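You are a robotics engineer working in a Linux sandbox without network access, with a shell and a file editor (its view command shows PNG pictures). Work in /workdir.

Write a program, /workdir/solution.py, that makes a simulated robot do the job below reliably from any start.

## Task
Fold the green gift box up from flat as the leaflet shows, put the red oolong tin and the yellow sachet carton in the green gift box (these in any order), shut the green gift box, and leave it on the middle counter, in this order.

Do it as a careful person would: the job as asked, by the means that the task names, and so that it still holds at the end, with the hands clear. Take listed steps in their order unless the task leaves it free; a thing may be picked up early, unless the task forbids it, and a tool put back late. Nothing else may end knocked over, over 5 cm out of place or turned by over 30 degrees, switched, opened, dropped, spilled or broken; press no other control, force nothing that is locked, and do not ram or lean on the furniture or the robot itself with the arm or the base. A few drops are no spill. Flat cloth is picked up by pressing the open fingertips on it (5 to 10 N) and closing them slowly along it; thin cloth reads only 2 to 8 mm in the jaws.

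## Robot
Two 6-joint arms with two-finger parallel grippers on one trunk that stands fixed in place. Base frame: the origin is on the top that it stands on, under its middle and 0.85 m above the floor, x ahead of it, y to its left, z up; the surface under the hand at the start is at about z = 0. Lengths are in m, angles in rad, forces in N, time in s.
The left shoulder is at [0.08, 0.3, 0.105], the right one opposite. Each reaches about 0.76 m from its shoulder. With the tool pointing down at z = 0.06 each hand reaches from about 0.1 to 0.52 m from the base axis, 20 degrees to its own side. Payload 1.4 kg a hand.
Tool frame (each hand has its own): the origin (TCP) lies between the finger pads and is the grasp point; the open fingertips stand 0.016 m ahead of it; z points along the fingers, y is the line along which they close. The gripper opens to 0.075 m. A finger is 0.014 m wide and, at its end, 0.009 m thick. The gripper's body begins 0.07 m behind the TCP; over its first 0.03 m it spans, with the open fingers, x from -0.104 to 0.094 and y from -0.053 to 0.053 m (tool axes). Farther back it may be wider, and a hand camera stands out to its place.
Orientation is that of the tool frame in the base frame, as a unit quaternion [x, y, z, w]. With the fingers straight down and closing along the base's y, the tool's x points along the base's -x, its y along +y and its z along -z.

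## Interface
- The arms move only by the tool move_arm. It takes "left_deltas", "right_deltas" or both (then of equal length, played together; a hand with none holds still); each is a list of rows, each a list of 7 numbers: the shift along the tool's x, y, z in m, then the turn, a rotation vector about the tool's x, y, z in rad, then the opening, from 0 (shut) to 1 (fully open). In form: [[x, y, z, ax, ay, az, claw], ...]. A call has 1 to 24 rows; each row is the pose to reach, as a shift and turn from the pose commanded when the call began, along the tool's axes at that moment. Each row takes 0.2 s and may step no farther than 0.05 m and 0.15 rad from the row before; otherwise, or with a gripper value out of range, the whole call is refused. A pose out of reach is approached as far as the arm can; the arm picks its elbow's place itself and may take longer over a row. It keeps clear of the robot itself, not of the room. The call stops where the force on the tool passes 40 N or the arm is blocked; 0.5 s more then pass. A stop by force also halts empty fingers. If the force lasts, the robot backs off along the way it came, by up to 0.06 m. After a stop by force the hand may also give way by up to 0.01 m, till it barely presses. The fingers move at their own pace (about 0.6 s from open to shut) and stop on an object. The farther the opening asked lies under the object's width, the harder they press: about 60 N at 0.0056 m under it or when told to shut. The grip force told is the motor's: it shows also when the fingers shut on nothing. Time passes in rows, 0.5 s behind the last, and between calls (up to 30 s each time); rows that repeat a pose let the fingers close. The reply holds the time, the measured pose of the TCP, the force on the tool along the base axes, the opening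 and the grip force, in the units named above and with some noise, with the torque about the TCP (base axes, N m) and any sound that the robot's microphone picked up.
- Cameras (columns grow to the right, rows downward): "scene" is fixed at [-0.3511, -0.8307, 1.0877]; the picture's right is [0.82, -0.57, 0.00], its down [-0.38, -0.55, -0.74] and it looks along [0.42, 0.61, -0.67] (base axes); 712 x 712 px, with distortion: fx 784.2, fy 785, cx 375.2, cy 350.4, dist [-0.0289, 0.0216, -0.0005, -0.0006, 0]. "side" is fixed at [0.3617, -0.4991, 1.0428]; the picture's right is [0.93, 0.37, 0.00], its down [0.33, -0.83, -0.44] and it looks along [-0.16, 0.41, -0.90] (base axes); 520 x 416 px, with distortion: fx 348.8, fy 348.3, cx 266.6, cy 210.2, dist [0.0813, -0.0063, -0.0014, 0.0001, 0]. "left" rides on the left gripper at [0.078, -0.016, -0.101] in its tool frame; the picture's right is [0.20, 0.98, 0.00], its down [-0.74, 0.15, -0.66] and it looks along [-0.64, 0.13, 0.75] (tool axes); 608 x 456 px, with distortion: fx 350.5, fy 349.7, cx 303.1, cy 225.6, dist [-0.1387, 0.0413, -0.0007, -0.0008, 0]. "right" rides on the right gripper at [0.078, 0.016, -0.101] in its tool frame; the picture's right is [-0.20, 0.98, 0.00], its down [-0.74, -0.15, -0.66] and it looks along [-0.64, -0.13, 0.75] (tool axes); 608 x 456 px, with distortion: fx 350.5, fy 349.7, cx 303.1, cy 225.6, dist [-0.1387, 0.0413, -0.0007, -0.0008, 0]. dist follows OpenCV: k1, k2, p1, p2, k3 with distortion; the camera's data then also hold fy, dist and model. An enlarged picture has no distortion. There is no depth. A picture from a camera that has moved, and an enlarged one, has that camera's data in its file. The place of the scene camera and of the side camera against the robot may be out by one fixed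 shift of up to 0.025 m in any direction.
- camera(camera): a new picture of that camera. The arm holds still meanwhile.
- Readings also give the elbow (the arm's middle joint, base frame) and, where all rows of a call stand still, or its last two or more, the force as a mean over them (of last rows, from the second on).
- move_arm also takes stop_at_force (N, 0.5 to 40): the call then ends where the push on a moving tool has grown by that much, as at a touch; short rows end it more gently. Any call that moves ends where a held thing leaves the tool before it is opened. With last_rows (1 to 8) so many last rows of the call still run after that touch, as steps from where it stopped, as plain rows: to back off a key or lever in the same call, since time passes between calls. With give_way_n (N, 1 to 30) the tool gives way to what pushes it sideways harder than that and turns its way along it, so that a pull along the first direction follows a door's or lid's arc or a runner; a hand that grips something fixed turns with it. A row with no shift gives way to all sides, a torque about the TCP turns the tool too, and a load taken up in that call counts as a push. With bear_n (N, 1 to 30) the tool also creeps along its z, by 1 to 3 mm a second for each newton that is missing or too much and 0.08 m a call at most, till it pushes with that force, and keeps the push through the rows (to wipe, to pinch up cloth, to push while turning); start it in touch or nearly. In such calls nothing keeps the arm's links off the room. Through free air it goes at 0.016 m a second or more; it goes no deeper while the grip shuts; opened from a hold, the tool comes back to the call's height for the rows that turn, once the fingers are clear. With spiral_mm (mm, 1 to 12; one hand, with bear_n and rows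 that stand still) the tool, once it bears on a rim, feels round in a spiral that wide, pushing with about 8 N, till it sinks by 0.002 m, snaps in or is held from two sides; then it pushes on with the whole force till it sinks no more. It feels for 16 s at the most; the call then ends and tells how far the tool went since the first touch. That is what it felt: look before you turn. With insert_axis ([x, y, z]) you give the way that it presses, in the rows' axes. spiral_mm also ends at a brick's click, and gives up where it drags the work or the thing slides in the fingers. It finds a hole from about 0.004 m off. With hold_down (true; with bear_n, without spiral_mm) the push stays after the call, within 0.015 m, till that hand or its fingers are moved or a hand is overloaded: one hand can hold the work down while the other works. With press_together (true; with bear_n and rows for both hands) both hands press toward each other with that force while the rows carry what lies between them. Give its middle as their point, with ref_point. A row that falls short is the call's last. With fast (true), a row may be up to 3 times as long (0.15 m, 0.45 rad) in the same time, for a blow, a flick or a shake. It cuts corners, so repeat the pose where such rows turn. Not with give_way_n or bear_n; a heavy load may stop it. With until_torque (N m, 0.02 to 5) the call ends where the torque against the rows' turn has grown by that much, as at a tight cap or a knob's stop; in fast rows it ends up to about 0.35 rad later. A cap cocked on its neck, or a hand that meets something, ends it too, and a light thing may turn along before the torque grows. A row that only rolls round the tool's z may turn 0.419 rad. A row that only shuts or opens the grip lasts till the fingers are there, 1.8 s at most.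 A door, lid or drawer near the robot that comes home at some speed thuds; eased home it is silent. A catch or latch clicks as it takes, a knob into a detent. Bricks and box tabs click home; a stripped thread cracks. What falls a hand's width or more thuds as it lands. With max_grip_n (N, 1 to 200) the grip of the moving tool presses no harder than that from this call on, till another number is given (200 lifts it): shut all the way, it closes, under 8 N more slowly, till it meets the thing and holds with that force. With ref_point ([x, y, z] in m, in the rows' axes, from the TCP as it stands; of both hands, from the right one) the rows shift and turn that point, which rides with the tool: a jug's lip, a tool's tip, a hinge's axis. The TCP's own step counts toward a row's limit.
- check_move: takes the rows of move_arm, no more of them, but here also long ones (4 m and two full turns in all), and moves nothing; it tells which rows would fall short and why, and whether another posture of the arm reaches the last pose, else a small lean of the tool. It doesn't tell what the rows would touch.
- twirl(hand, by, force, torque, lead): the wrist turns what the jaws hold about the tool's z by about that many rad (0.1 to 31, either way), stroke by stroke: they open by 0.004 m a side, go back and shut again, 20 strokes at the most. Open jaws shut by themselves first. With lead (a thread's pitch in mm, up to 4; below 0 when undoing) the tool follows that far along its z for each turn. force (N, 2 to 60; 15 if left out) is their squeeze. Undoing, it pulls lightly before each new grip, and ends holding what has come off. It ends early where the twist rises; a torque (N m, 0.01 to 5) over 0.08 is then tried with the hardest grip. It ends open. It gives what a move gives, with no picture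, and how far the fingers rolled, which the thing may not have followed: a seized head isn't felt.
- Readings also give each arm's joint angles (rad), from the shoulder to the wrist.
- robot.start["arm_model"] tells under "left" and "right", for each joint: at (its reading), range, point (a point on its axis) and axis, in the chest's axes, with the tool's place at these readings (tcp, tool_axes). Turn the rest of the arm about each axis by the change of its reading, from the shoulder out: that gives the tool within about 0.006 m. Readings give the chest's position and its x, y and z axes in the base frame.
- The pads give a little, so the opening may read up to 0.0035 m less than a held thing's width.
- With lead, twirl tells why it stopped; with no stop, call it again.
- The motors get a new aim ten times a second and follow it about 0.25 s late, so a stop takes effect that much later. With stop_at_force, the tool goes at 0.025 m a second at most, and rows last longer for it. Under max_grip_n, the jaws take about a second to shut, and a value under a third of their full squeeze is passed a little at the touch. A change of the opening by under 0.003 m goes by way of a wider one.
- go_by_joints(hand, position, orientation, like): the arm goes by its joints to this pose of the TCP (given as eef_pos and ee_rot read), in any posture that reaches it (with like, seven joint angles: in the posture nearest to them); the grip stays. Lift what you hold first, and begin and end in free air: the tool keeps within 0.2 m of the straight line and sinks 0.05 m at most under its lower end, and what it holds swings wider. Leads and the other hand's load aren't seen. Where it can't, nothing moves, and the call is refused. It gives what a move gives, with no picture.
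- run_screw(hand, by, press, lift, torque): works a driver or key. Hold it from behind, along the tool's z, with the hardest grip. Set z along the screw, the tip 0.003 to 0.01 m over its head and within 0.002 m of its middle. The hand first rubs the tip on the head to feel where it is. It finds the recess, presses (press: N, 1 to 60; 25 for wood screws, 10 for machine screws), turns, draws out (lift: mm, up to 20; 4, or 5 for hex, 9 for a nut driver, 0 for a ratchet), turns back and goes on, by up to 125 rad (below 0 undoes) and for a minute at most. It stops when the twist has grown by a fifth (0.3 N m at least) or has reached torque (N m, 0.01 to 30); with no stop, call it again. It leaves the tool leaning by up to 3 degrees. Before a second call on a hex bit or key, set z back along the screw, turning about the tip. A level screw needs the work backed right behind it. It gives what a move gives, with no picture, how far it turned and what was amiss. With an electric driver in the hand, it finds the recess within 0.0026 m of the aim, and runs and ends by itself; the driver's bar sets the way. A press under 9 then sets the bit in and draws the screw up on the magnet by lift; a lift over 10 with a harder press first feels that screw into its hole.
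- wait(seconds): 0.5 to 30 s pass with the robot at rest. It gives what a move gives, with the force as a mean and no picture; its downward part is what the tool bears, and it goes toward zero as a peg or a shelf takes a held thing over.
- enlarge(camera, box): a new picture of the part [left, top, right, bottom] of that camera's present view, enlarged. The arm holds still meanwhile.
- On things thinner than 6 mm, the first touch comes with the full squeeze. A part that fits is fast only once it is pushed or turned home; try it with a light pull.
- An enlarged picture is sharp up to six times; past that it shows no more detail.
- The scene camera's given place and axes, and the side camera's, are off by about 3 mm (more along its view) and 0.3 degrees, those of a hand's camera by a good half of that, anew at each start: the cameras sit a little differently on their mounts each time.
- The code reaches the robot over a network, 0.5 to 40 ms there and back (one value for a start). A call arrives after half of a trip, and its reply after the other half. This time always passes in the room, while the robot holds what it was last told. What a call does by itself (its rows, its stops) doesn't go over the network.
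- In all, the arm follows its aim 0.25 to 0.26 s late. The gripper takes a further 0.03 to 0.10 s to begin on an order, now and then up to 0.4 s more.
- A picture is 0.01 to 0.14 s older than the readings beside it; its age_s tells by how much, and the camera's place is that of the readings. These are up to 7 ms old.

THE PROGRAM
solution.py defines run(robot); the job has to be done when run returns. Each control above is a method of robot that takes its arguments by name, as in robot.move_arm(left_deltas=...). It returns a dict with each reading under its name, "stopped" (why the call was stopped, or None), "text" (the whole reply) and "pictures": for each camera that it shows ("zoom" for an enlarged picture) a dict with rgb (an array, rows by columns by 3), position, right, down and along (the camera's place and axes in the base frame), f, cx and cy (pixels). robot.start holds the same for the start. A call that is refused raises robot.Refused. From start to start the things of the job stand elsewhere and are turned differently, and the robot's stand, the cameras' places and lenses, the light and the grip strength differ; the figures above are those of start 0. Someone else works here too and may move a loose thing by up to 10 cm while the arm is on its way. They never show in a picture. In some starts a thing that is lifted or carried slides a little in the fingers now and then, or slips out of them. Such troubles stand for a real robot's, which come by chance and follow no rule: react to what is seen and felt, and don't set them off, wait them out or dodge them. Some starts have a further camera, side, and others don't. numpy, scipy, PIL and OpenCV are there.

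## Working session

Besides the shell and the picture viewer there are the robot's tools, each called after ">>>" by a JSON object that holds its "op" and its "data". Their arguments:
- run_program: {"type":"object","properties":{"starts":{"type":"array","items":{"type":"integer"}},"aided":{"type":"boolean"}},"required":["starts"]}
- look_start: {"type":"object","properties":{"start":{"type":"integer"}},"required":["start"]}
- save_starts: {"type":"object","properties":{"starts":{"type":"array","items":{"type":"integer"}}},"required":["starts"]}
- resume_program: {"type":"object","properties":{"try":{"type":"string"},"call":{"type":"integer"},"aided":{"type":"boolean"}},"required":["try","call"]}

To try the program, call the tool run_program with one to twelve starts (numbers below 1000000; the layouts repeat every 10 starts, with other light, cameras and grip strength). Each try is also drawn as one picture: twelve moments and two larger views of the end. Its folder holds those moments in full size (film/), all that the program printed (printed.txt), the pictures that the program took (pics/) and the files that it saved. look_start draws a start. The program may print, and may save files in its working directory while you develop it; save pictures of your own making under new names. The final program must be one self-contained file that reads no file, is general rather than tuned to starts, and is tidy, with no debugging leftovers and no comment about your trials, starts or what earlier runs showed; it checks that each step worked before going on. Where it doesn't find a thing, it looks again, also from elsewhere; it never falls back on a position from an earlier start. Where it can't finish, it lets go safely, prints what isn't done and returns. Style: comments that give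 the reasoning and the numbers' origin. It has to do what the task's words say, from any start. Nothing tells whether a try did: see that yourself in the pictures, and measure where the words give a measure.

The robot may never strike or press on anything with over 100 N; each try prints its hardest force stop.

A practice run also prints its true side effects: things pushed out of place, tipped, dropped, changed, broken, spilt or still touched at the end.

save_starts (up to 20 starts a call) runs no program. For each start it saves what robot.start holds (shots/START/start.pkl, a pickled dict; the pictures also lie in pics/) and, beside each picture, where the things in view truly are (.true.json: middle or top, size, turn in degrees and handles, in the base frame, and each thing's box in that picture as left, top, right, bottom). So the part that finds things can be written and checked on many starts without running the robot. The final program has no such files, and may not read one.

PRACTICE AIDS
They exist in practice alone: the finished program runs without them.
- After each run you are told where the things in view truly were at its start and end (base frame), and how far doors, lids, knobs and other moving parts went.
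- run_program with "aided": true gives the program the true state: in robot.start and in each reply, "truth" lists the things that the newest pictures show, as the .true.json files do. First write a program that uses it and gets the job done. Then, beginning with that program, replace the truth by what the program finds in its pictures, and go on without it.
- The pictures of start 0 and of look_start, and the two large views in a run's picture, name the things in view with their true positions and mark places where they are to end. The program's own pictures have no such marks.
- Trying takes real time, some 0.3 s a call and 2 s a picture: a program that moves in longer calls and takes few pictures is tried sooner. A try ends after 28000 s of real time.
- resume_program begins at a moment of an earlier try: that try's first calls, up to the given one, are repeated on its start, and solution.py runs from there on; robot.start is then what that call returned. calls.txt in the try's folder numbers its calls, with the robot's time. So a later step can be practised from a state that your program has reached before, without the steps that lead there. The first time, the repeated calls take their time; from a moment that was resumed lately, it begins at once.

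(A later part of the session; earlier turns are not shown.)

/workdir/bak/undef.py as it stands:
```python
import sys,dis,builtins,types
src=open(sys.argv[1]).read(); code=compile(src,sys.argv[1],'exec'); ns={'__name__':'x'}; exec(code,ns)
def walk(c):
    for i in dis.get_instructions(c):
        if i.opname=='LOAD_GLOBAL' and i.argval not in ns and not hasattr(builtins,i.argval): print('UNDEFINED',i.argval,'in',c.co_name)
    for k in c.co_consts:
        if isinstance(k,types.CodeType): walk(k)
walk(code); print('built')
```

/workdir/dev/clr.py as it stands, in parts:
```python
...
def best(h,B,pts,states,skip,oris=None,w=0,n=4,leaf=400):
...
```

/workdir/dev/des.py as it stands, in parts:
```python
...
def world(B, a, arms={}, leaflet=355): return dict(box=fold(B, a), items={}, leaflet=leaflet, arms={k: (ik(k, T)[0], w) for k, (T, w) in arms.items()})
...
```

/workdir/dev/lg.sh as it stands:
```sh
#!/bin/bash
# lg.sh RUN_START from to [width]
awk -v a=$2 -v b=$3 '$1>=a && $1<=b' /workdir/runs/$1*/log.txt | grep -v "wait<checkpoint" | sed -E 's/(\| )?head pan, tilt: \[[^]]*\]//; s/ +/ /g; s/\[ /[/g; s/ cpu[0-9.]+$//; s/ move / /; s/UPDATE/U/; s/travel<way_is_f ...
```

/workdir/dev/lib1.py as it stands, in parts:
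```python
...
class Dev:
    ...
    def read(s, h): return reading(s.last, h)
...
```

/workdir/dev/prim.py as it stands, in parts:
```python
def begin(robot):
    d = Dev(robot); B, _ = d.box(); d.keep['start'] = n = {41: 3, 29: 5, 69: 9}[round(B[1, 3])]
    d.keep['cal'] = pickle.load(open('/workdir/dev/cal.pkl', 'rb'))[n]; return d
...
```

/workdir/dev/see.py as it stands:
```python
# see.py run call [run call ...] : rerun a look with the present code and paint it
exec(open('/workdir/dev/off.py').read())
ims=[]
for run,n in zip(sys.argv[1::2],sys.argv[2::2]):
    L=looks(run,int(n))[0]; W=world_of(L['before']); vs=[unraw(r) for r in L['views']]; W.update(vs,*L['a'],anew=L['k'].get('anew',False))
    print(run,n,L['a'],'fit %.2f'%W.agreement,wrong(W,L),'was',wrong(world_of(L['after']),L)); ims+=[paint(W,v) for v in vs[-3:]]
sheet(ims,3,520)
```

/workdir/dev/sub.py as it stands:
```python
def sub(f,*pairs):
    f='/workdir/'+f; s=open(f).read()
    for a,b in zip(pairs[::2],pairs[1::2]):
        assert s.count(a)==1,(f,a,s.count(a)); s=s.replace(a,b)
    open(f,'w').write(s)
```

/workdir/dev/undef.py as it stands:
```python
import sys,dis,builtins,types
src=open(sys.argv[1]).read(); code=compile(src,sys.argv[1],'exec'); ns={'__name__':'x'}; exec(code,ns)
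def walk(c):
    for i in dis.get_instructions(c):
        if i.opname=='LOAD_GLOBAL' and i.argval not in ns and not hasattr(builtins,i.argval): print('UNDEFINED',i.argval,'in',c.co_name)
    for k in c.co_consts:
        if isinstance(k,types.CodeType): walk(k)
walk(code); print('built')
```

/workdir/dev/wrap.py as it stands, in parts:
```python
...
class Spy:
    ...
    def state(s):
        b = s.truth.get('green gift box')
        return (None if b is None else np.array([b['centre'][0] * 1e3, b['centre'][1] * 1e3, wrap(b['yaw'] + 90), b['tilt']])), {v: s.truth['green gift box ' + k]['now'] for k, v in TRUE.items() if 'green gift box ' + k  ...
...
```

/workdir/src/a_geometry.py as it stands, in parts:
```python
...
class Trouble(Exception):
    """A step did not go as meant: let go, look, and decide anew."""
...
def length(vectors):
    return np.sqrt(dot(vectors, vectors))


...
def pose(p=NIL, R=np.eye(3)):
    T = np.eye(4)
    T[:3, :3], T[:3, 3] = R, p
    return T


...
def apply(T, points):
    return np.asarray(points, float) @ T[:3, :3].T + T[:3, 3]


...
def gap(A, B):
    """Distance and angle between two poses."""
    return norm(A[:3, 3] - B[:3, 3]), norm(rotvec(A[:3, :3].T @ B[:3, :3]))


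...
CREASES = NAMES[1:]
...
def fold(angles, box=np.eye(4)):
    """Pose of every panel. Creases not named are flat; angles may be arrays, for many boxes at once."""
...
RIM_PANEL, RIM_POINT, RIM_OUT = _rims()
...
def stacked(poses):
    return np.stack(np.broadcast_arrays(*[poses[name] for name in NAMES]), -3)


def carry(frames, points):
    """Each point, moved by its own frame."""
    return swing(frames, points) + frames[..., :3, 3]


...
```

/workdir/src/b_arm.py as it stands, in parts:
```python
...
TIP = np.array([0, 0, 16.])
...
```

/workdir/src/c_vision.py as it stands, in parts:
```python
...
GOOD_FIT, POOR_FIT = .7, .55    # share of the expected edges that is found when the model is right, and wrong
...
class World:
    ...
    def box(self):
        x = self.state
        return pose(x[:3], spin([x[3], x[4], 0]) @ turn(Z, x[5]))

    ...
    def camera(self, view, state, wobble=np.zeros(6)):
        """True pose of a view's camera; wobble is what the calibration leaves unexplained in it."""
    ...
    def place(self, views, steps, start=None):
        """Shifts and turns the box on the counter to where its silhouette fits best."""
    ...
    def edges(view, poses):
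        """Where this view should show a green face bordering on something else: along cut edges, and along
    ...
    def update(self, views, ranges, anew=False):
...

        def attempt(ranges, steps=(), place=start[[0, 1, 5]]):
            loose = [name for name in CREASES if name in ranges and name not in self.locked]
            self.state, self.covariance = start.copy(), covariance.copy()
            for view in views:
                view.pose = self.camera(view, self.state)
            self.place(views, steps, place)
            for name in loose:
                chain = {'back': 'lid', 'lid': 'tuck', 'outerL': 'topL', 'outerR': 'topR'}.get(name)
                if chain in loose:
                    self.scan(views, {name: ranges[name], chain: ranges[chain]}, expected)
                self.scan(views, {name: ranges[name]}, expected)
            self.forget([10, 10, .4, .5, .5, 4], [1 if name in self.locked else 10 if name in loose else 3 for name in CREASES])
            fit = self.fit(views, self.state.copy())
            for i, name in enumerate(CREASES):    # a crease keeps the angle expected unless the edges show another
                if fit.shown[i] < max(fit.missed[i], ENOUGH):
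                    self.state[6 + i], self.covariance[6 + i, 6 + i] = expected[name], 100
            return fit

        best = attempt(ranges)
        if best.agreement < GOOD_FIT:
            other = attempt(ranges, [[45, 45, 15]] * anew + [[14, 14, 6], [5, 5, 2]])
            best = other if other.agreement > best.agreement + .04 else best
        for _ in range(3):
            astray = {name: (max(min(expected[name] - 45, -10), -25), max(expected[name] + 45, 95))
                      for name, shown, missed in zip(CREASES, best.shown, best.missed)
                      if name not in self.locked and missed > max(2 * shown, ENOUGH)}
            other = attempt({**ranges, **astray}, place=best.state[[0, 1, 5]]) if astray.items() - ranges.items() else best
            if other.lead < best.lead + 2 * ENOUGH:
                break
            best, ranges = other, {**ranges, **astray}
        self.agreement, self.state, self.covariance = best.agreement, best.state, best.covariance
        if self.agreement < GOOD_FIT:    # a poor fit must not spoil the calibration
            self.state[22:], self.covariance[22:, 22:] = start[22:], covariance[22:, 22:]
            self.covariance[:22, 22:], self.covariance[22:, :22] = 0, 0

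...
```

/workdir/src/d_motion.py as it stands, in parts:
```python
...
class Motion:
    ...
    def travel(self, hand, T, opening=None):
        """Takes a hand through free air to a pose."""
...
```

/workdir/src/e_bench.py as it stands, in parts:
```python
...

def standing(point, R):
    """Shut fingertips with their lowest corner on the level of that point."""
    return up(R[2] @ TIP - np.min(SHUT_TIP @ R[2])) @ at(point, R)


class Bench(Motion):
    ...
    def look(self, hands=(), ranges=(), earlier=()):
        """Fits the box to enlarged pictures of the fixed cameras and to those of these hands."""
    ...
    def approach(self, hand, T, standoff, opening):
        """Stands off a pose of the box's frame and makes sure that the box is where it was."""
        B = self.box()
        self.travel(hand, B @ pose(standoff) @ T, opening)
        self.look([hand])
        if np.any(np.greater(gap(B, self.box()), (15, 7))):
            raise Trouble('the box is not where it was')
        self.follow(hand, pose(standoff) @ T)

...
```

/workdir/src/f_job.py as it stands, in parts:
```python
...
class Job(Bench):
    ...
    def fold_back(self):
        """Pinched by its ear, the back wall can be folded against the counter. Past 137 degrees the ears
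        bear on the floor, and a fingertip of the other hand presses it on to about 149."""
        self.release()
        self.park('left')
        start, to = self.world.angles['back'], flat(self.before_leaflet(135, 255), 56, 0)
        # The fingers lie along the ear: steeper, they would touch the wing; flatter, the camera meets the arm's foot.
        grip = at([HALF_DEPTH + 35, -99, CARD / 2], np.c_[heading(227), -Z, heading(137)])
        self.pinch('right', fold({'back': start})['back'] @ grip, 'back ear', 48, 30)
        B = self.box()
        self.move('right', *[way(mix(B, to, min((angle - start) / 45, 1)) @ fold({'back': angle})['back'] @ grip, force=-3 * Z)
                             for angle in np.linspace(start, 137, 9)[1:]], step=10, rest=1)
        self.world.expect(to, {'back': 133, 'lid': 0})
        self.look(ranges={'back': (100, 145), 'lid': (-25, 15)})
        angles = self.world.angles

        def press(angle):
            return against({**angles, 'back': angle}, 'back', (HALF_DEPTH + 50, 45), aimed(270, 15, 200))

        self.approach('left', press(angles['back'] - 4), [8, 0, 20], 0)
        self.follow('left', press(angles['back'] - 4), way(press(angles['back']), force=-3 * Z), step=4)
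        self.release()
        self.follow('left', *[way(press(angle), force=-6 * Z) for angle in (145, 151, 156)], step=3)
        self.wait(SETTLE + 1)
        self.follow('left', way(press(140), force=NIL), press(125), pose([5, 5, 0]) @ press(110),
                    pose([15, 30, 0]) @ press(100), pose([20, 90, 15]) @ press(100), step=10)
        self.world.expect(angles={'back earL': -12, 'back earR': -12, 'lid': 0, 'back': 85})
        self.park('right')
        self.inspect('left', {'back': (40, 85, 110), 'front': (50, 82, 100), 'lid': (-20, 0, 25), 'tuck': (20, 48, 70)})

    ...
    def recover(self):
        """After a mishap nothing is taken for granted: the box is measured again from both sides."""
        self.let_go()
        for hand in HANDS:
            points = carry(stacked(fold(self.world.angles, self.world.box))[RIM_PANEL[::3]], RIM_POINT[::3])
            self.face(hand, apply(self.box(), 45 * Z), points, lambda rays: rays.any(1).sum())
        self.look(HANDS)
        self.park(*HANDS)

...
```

```bash
cd /workdir; sed -i 's/np.c_\[heading(227), -Z, heading(137)\]/np.c_[heading(227), Z, heading(137)]/' src/f_job.py; for s in 100 101 102 103 104 105 106 107 108 109; do echo "## $s"; grep "ITEM" runs/085_start$s/log.txt | sed -E 's/array//g; s/ +/ /g; s/np.float64//g' | awk '{$2="";$3=""; print}' | cut -c1-110 | awk 'NR<=2 || /None/ || NR>2' | head -7 | tail -7 | tr '\n' ';' | sed 's/, /,/g' | cut -c1-620; echo; done; ls runs/085_start106 | grep -v "^lk\|^ck"; cat runs/085_start106/printed.txt | cut -c1-400
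```

```text
## 100
36   tin scsi (([306.6,414.6,8.5]),40) ('true',([303.,415.,9.]),27.0,0);36   carton scsi (([275.7,-77.2,8.5]),88) ('true',([279.,-76.,9.]),92.0,0);39   carton scsi (([277.6,-78.4,8.5]),90) ('true',([279.,-76.,9.]),92.0,0);43   carton riscsi (([276.7,-76.9,8.5]),90) ('true',([279.,-76.,9.]),92.0,0);54   carton riscsi (([ 262.5,-407.2,8.5]),0) ('true',([ 264.,-404.,9.]),1.0,0);

## 101
37   tin scsi (([170.2,393.7,8.5]),2) ('true',([187.,395.,9.]),8.0,0);37   carton scsi (([ 301.8,-242.4,8.5]),148) ('true',([ 318.,-242.,9.]),147.0,0);40   carton scsi (([ 307.7,-247.6,8.5]),146) ('true',([ 318.,-242.,9.]),147.0,0);44   carton riscsi (([ 306.5,-246.1,8.5]),146) ('true',([ 318.,-242.,9.]),147.0,0);55   carton riscsi (([ 258.8,-403.6,8.5]),150) ('true',([ 273.,-398.,9.]),151.0,0);

## 102
38   tin scsi (([255.1,338.1,8.5]),160) ('true',([262.,338.,9.]),163.0,0);38   carton scsi (([ 215.9,-122.2,8.5]),168) ('true',([ 218.,-121.,9.]),167.0,0);41   carton scsi (([ 212.5,-122.2,8.5]),168) ('true',([ 218.,-121.,9.]),167.0,0);45   carton riscsi (([ 213.3,-118.5,8.5]),166) ('true',([ 218.,-121.,9.]),167.0,0);56   carton riscsi (([ 262.2,-401.7,8.5]),150) ('true',([ 266.,-404.,9.]),150.0,0);

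## 103
36   tin scsi (([339.3,323. ,8.5]),2) ('true',([328.,323.,9.]),6.0,0);36   carton scsi (([ 325.5,-205.9,8.5]),154) ('true',([ 315.,-208.,9.]),155.0,0);39   carton scsi (([ 325.8,-206.2,8.5]),156) ('true',([ 315.,-208.,9.]),155.0,0);43   carton riscsi (([ 326.8,-204.2,8.5]),154) ('true',([ 315.,-208.,9.]),155.0,0);54   carton riscsi (([ 260.1,-400.8,8.5]),0) ('true',([ 249.,-405.,9.]),0.0,0);

## 104
42   tin scsi (([221.2,339.3,8.5]),108) ('true',([233.,341.,9.]),123.0,0);42   carton scsi (([ 246.6,-106.3,8.5]),54) ('true',([248.,-98.,9.]),55.0,0);45   carton scsi (([ 249.1,-105.9,8.5]),58) ('true',([248.,-98.,9.]),55.0,0);49   carton riscsi (([237.7,-95.9,8.5]),56) ('true',([248.,-98.,9.]),55.0,0);53   carton riscsi (([238. ,-97.2,8.5]),52) ('true',([248.,-98.,9.]),55.0,0);64   carton riscsi (([ 261.8,-403.5,8.5]),152) ('true',([ 272.,-405.,9.]),153.0,0);

## 105
33   tin scsi (([264.8,375.9,8.5]),12) ('true',([270.,369.,9.]),16.0,0);33   carton scsi (([ 249.4,-221.8,8.5]),118) ('true',([ 250.,-222.,9.]),113.0,0);36   carton scsi (([ 246.4,-220.2,8.5]),112) ('true',([ 250.,-222.,9.]),113.0,0);40   carton riscsi (([ 247.4,-219.3,8.5]),112) ('true',([ 250.,-222.,9.]),113.0,0);51   carton riscsi (([ 263.2,-404.4,8.5]),148) ('true',([ 266.,-408.,9.]),150.0,0);

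## 106
36   tin scsi (([329.9,458.3,8.5]),98) ('true',([328.,458.,9.]),105.0,0);36   carton scsi (([383.3,-91.3,8.5]),104) ('true',([387.,-88.,9.]),106.0,0);39   carton scsi (([386.7,-91.9,8.5]),106) ('true',([387.,-88.,9.]),106.0,0);43   carton riscsi (([386.8,-93.7,8.5]),106) ('true',([387.,-88.,9.]),106.0,0);54   carton riscsi (([ 262.8,-401. ,8.5]),150) ('true',([ 264.,-397.,9.]),150.0,0);480   carton scsi (([ 263. ,-401.1,8.5]),150) ('true',([ 264.,-397.,9.]),150.0,0);484   carton riscsi (([ 262.7,-400.2,8.5]),150) ('true',([ 264.,-397.,9.]),150.0,0);

## 107
42   tin scsi (([300.4,433.5,8.5]),146) ('true',([297.,433.,9.]),2.0,0);42   carton scsi (([ 190.3,-143.4,8.5]),16) ('true',([ 194.,-140.,9.]),16.0,0);45   carton scsi (([ 188.1,-142.9,8.5]),16) ('true',([ 194.,-140.,9.]),16.0,0);49   carton riscsi (([ 250.4,-132.6,8.5]),18) ('true',([ 257.,-130.,9.]),17.0,0);53   carton riscsi (([ 250.4,-133.9,8.5]),16) ('true',([ 257.,-130.,9.]),17.0,0);64   carton riscsi (([ 262. ,-401.4,8.5]),152) ('true',([ 269.,-398.,9.]),151.0,0);

## 108
35   tin scsi (([263. ,401.7,8.5]),22) ('true',([260.,398.,9.]),19.0,0);35   carton scsi (([ 244.7,-170.4,8.5]),92) ('true',([ 242.,-176.,9.]),88.0,0);38   carton scsi (([ 245.4,-172.4,8.5]),86) ('true',([ 242.,-176.,9.]),88.0,0);42   carton riscsi (([ 246.4,-172.2,8.5]),88) ('true',([ 242.,-176.,9.]),88.0,0);53   carton riscsi (([ 255.9,-398.9,8.5]),0) ('true',([ 252.,-405.,9.]),0.0,0);

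## 109
34   tin scsi (([294.4,311.8,8.5]),112) ('true',([289.,321.,9.]),114.0,0);34   carton scsi (([ 373.9,-156.2,8.5]),34) ('true',([ 372.,-156.,9.]),23.0,0);37   tin scsi (([292.7,315.6,8.5]),114) ('true',([289.,321.,9.]),114.0,0);41   tin lescsi (([360. ,305.4,8.5]),116) ('true',([357.,311.,9.]),117.0,0);45   tin lescsi (([359.6,306.4,8.5]),116) ('true',([357.,311.,9.]),117.0,0);56   tin lescsi (([261.8,401.2,8.5]),2) ('true',([257.,406.,9.]),1.0,0);60   carton scsi (([ 373.7,-160. ,8.5]),24) ('true',([ 372.,-156.,9.]),23.0,0);

calls.txt
film
film.png
log.txt
pics
printed.txt
solution.py
25 steps; last fold_w-1@560 shut_lid@589 None@623 missing 0 cpu 153 MB 230
```

```bash
sleep 100; cat /tmp/bench1.txt
```

```text
085_start100 looks 58 wrong 3 (was 10) fit p10 0.79 med 0.89 cpu 31
  361~90J30 374~78J19 420~78,iL179/88 441~84J20 458~90J29
085_start101 looks 47 wrong 0 (was 2) fit p10 0.80 med 0.87 cpu 23
  
085_start102 looks 44 wrong 0 (was 0) fit p10 0.79 med 0.87 cpu 20
  360~85J15 385~87J16
085_start103 looks 62 wrong 1 (was 36) fit p10 0.82 med 0.88 cpu 33
  292~88,beL83/74 379~92J23 392~88J15
085_start104 looks 44 wrong 0 (was 0) fit p10 0.84 med 0.90 cpu 21
  
085_start105 looks 41 wrong 4 (was 1) fit p10 0.72 med 0.88 cpu 24
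  165~79J19 243~88J65 262~93,wR-7/1
085_start106 looks 80 wrong 8 (was 9) fit p10 0.84 med 0.90 cpu 42
  337~88,tuck43/51 341~89,tuck43/51,feL82/89 466~92,beR82/89
085_start107 looks 46 wrong 4 (was 0) fit p10 0.75 med 0.87 cpu 23
  297~87,tuck31/50
```

```bash
cd /workdir; sleep 45; tail -4 /tmp/bench1.txt; dev/lg.sh 085_start107 290 300 200 | cut -c1-200; python3 dev/see.py 085_start107 297 085_start105 222 | cut -c1-300; dev/lg.sh 085_start105 215 243 200 | grep "U\[\|TROUB"
```

```text
085_start108 looks 71 wrong 57 (was 157) fit p10 0.36 med 0.85 cpu 81
  66~76J81 208~90J56 342~42,oL47/3,iL25/53 344~58,tuck42/51,oL47/3,iL25/53 348~75,iR12/2 360~63,iR12/2 362~62J16,oL10/0,iR14/2 382~92J29 412~57,oL47/0,iL25/54 414~58,oL47/0,iL25/54,iR12/2 418~48,oL47/0,iL25/54 420~47,oL14/0 426~68,tuck42/51,iR12/2 431~61J16,iR15/2 433~56,oL15/0,iL42/54,oR0/7,iR14/2 446~35,oL47/3,iL25/54,oR3/10,iR14/4 448~34,oL47/3,iL25/54,oR2/10,iR17/4 452~27,oL47/0,iL25/54,iR19/4 454~31,oL35/0,iL30/54,oR-2/10,iR16/4 458~24,oL35/0,iL30/54,oR-3/10 460~26,oL35/0,iL29/54,feR-5/-12,oR-4/10,iR14/4 466~35J16,oL35/0,iL29/54,oR2/9,iR17/4 468~36,oL41/0,iL10/54,oR1/9,iR18/4 481~85,iR18/2
085_start109 looks 56 wrong 2 (was 3) fit p10 0.77 med 0.91 cpu 32
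  327~83,wL-9/-1 395~92J28 417~85J40 430~92J20 446~85,iL179/86
 290 502.3 approach<fold_ear l1 F[4 -2 -1] w0.0 g39 
 291 503.7 fold_ear l4 F[1 2 4] w0.0 g39 
 292 507.7 fold_ear l17 F[-3 6 0] w0.0 g39 {B80 beL141}
 293 513.2 wait wait<fold_ear {B78}
 294 516.0 fold_ear l11 F[-1 -1 -4] w0.0 g40 {beL83}
 297 516.0 U[scsile] fit 0.89 n0 box [245.4 -39.2 -0.7] err [-5.6 -3.2 -0.7] F 88 B 79 tuck 50 beL 83 tL 25(19) iL -4(0) beR -12 iR 4
 298 518.9 ====== fold_ear 1 front cpu 80
 299 523.0 travel<approach<fold_ear l14 F[0 -4 2] w0.0 g39 {box250,-36,0}
085_start107 297 ({'back earL': (np.float64(-21.76365648205843), 120)},) fit 0.87 {'tuck': (31, 50)} was {}
085_start105 222 ({'back': (40, 110), 'front': (50, 100), 'lid': (-20, 25), 'tuck': (20, 70)},) fit 0.94 {} was {'F': (59, 79)}
 222 370.8 U[scsile] fit 0.84 n0 box [248. 56.8 1.9] err [-4. 2.8 -0.1] F 59(79!) B 88 tuck 52 feL -3 beL -10 tL -6(0) iL 8(0!) feR -4 beR -11
 228 383.5 U[scsiri] fit 0.90 n0 box [248.9 56.9 2. ] err [-3.1 2.9 0. ] F 77 B 88 tuck 51 feL -3 beL -10 tL -6(0) iL 8(0!) feR -4 beR -11
 231 388.6 TROUBLE the jaws missed the front wall break_top:1754>hold_front:1490>pinch:1472>shut_on_card:1478
 243 407.7 U[scsileri] fit 0.88 n0 box [280.9 86.7 2.8] err [-4.1 2.7 -0.2] F 66 B 81 tuck 53 feL -5 beL -10 feR -4 beR -10 iR 4(0)
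```

View /tmp/m.png

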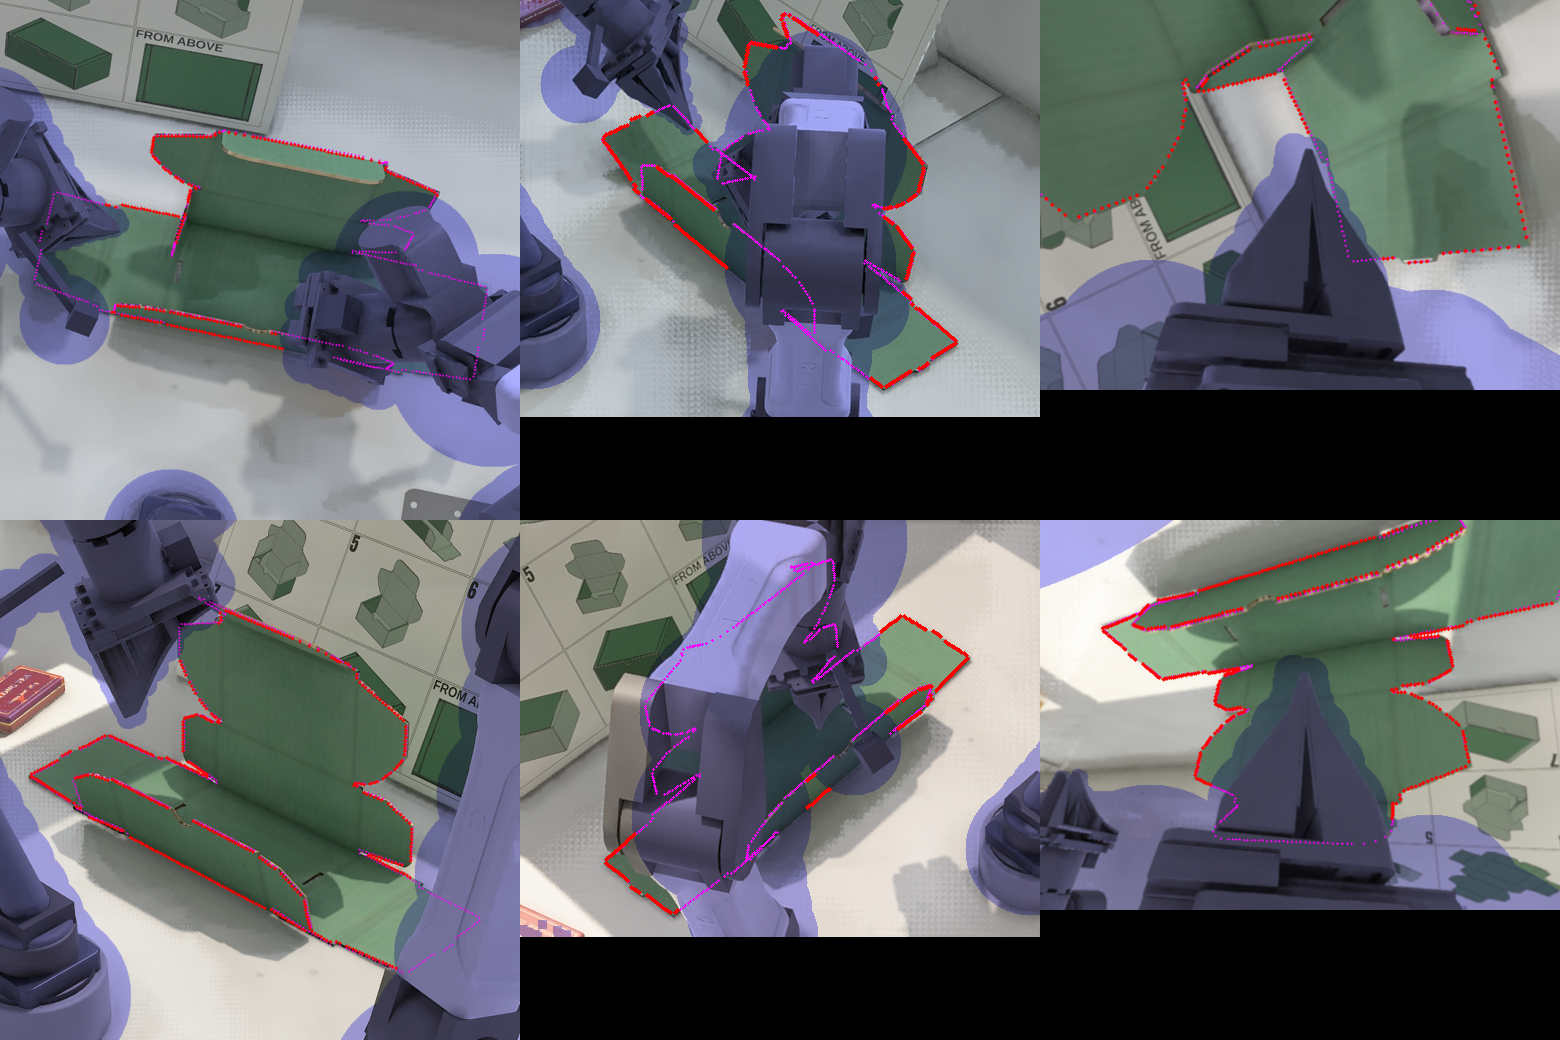

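```bash
cd /workdir; python3 - <<'E'
exec(open('dev/sub.py').read())
sub('src/c_vision.py',
"""        def attempt(ranges, steps=(), place=start[[0, 1, 5]]):
            loose = [name for name in CREASES if name in ranges and name not in self.locked]
            self.state, self.covariance = start.copy(), covariance.copy()
            for view in views:
                view.pose = self.camera(view, self.state)
            self.place(views, steps, place)
""","""        def attempt(ranges, steps=(), begin=start):
            loose = [name for name in CREASES if name in ranges and name not in self.locked]
            self.state, self.covariance = np.r_[begin[:22], start[22:]], covariance.copy()
            for view in views:
                view.pose = self.camera(view, self.state)
            self.place(views, steps)
""",
"attempt({**ranges, **astray}, place=best.state[[0, 1, 5]])","attempt({**ranges, **astray}, begin=best.state)")
sub('src/e_bench.py',
"""        \"\"\"Stands off a pose of the box's frame and makes sure that the box is where it was.\"\"\"
        B = self.box()
        self.travel(hand, B @ pose(standoff) @ T, opening)
        self.look([hand])
        if np.any(np.greater(gap(B, self.box()), (15, 7))):
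            raise Trouble('the box is not where it was')
""","""        \"\"\"Stands off a pose of the box's frame, and makes sure that the box and its panels there are where they were.\"\"\"
        B, before = self.box(), rim(self.world.angles)
        self.travel(hand, B @ pose(standoff) @ T, opening)
        self.look([hand])
        shifts = length(rim(self.world.angles) - before)[length(before - apply(T, TIP)) < 45]
        if np.any(np.greater(gap(B, self.box()), (15, 7))) or shifts.max(initial=0) > 9 or self.world.agreement < POOR_FIT:
            raise Trouble('the box is not as it was')
""",
"""def standing(point, R):""","""def rim(angles, box=np.eye(4)):
    \"\"\"Points every 9 mm along the cut edges.\"\"\"
    return carry(stacked(fold(angles, box))[RIM_PANEL[::3]], RIM_POINT[::3])


def standing(point, R):""")
sub('src/f_job.py',"points = carry(stacked(fold(self.world.angles, self.world.box))[RIM_PANEL[::3]], RIM_POINT[::3])","points = rim(self.world.angles, self.world.box)")
E
(OMP_NUM_THREADS=1 W=300 python3 dev/bench.py 085_start107 085_start106 085_start103 > /tmp/bench1.txt 2>&1 &) ; timeout 500 python3 dev/dryrun.py 8 | cut -c1-200 | tail -26; sleep 20; cat /tmp/bench1.txt
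```

```text
    right [[54, 16, 93, 45, -18, -31], [69, 26, 79, 45, -11, -18], [73, 15, 94, 77, -18, -108], [66, -16, 125, 39, 3, 5], [66, -16, 125, 39, 3, 5], [83, 28, 65, 79, -17, -66]]
8 bear | 44s 14c 0p cpu4.0 [64, 150, 10]  
8 set_aside carton | 20s 10c 0p cpu1.1 [64, 150, 10] Wr:carton=-5 
8 pull_back | 9s 5c 6p cpu1.5 [12, 105, 0]  
8 lift_tuck | 30s 15c 9p cpu2.8 [12, 105, 0]  
8 lift_tuck | 15s 7c 6p cpu0.5 [12, 105, 0]  
8 raise_lid | 48s 20c 9p cpu3.4 [180, 40, -28]  
8 lift_front | 32s 15c 9p cpu2.9 [180, 40, -28]  
8 lift_front | 26s 9c 6p cpu1.1 [180, 40, -28]  
8 fold_back | 50s 18c 11p cpu5.0 [220, 56, 0] Tr:robot=-3 Wr:lid=-7 Wr:robot=-5 Wr:tuck=-15 Wr:wingR=-12 
8 break_top 1 | 47s 22c 14p cpu3.7 [220, -35, 0] Tr:robot=8 Wl:other_arm=7 Wr:front=7 Wr:lid=7 
8 fold_ear 1 back | 32s 13c 11p cpu3.0 [220, -35, 0] Tr:box=4 Tr:other_arm=2 Wl:innerL=-0 Wl:wingL=6 Wr:front=7 Wr:lid=7 
8 fold_ear 1 front | 18s 6c 6p cpu1.1 [220, -35, 0]  
8 raise_side 1 | 27s 11c 6p cpu1.3 [220, -35, 0] Tl:box=-4 Wl:tuck=7 Wl:wingL=-5 
8 roll_side 1 | 39s 19c 18p cpu1.7 [220, -35, 0] Tl:box=1 Wl:innerL=-11 Wl:other_arm=-9 Wl:other_hand=1 Wl:tuck=-9 
8 break_top -1 | 54s 24c 14p cpu4.0 [220, 35, 0] Wl:front=7 Wl:lid=7 Wr:other_arm=7 
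8 fold_ear -1 back | 32s 13c 11p cpu4.0 [220, 35, 0] Tl:box=3 Tl:other_arm=7 Wl:front=7 Wl:lid=7 Wr:innerR=-0 Wr:wingR=6 
8 fold_ear -1 front | 19s 7c 6p cpu1.1 [220, 35, 0]  
8 raise_side -1 | 29s 12c 6p cpu1.4 [220, 35, 0] Tr:box=-4 Wr:tuck=7 Wr:wingR=-5 
8 roll_side -1 | 47s 21c 18p cpu2.6 [220, 35, 0] Tr:box=1 Wr:innerR=-11 Wr:tuck=-9 
8 pack carton | 28s 12c 5p cpu3.4 [220, 35, 0] Wr:carton=-5 
8 pack tin | 27s 12c 5p cpu2.9 [220, 35, 0] Wl:tin=-5 
8 fold_wing 1 | 41s 16c 11p cpu2.5 [220, -20, 0] Wl:wingL=-4 
8 fold_wing -1 | 44s 18c 11p cpu2.4 [220, 20, 0] Wr:wingR=-4 
8 shut_lid | 36s 14c 10p cpu2.0 [230, -28, -20] Tr:box=8 Wl:tuck=-11 Wl:wingL=-7 Wr:tuck=-1 
8 total 804 s 333 calls 208 pics
085_start107 looks 46 wrong 4 (was 0) fit p10 0.75 med 0.87 cpu 21
  297~87,tuck31/50
085_start106 looks 80 wrong 8 (was 9) fit p10 0.84 med 0.90 cpu 42
  337~88,tuck43/51 341~90,tuck43/51,feL82/89 466~93,beR82/89
085_start103 looks 62 wrong 1 (was 36) fit p10 0.82 med 0.88 cpu 32
  292~88,beL83/74 379~93J23 392~88J15
```

```bash
cd /workdir; ls; cat dev/mk.sh; wc -l src/*
```

```text
__pycache__
bak
dev
pics
runs
shots
solution.py
src
start0
#!/bin/bash
# mk.sh [dev|final]  -> solution.py
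cd /workdir; mkdir -p bak/src; cp src/*.py bak/src/
python3 - "$@" <<'P'
import glob,sys
s='\n\n'.join(open(f).read().rstrip()+'\n' for f in sorted(glob.glob('src/*.py')))
if sys.argv[1:2]!=['final']:
    s+='\n\n'+open('dev/wrap.py').read()+'\n'+'\n'.join(sys.argv[2:])+'\n'
open('solution.py','w').write(s)
P
python3 dev/undef.py solution.py
   297 src/a_geometry.py
   139 src/b_arm.py
   474 src/c_vision.py
   345 src/d_motion.py
   276 src/e_bench.py
   664 src/f_job.py
  2195 total
```

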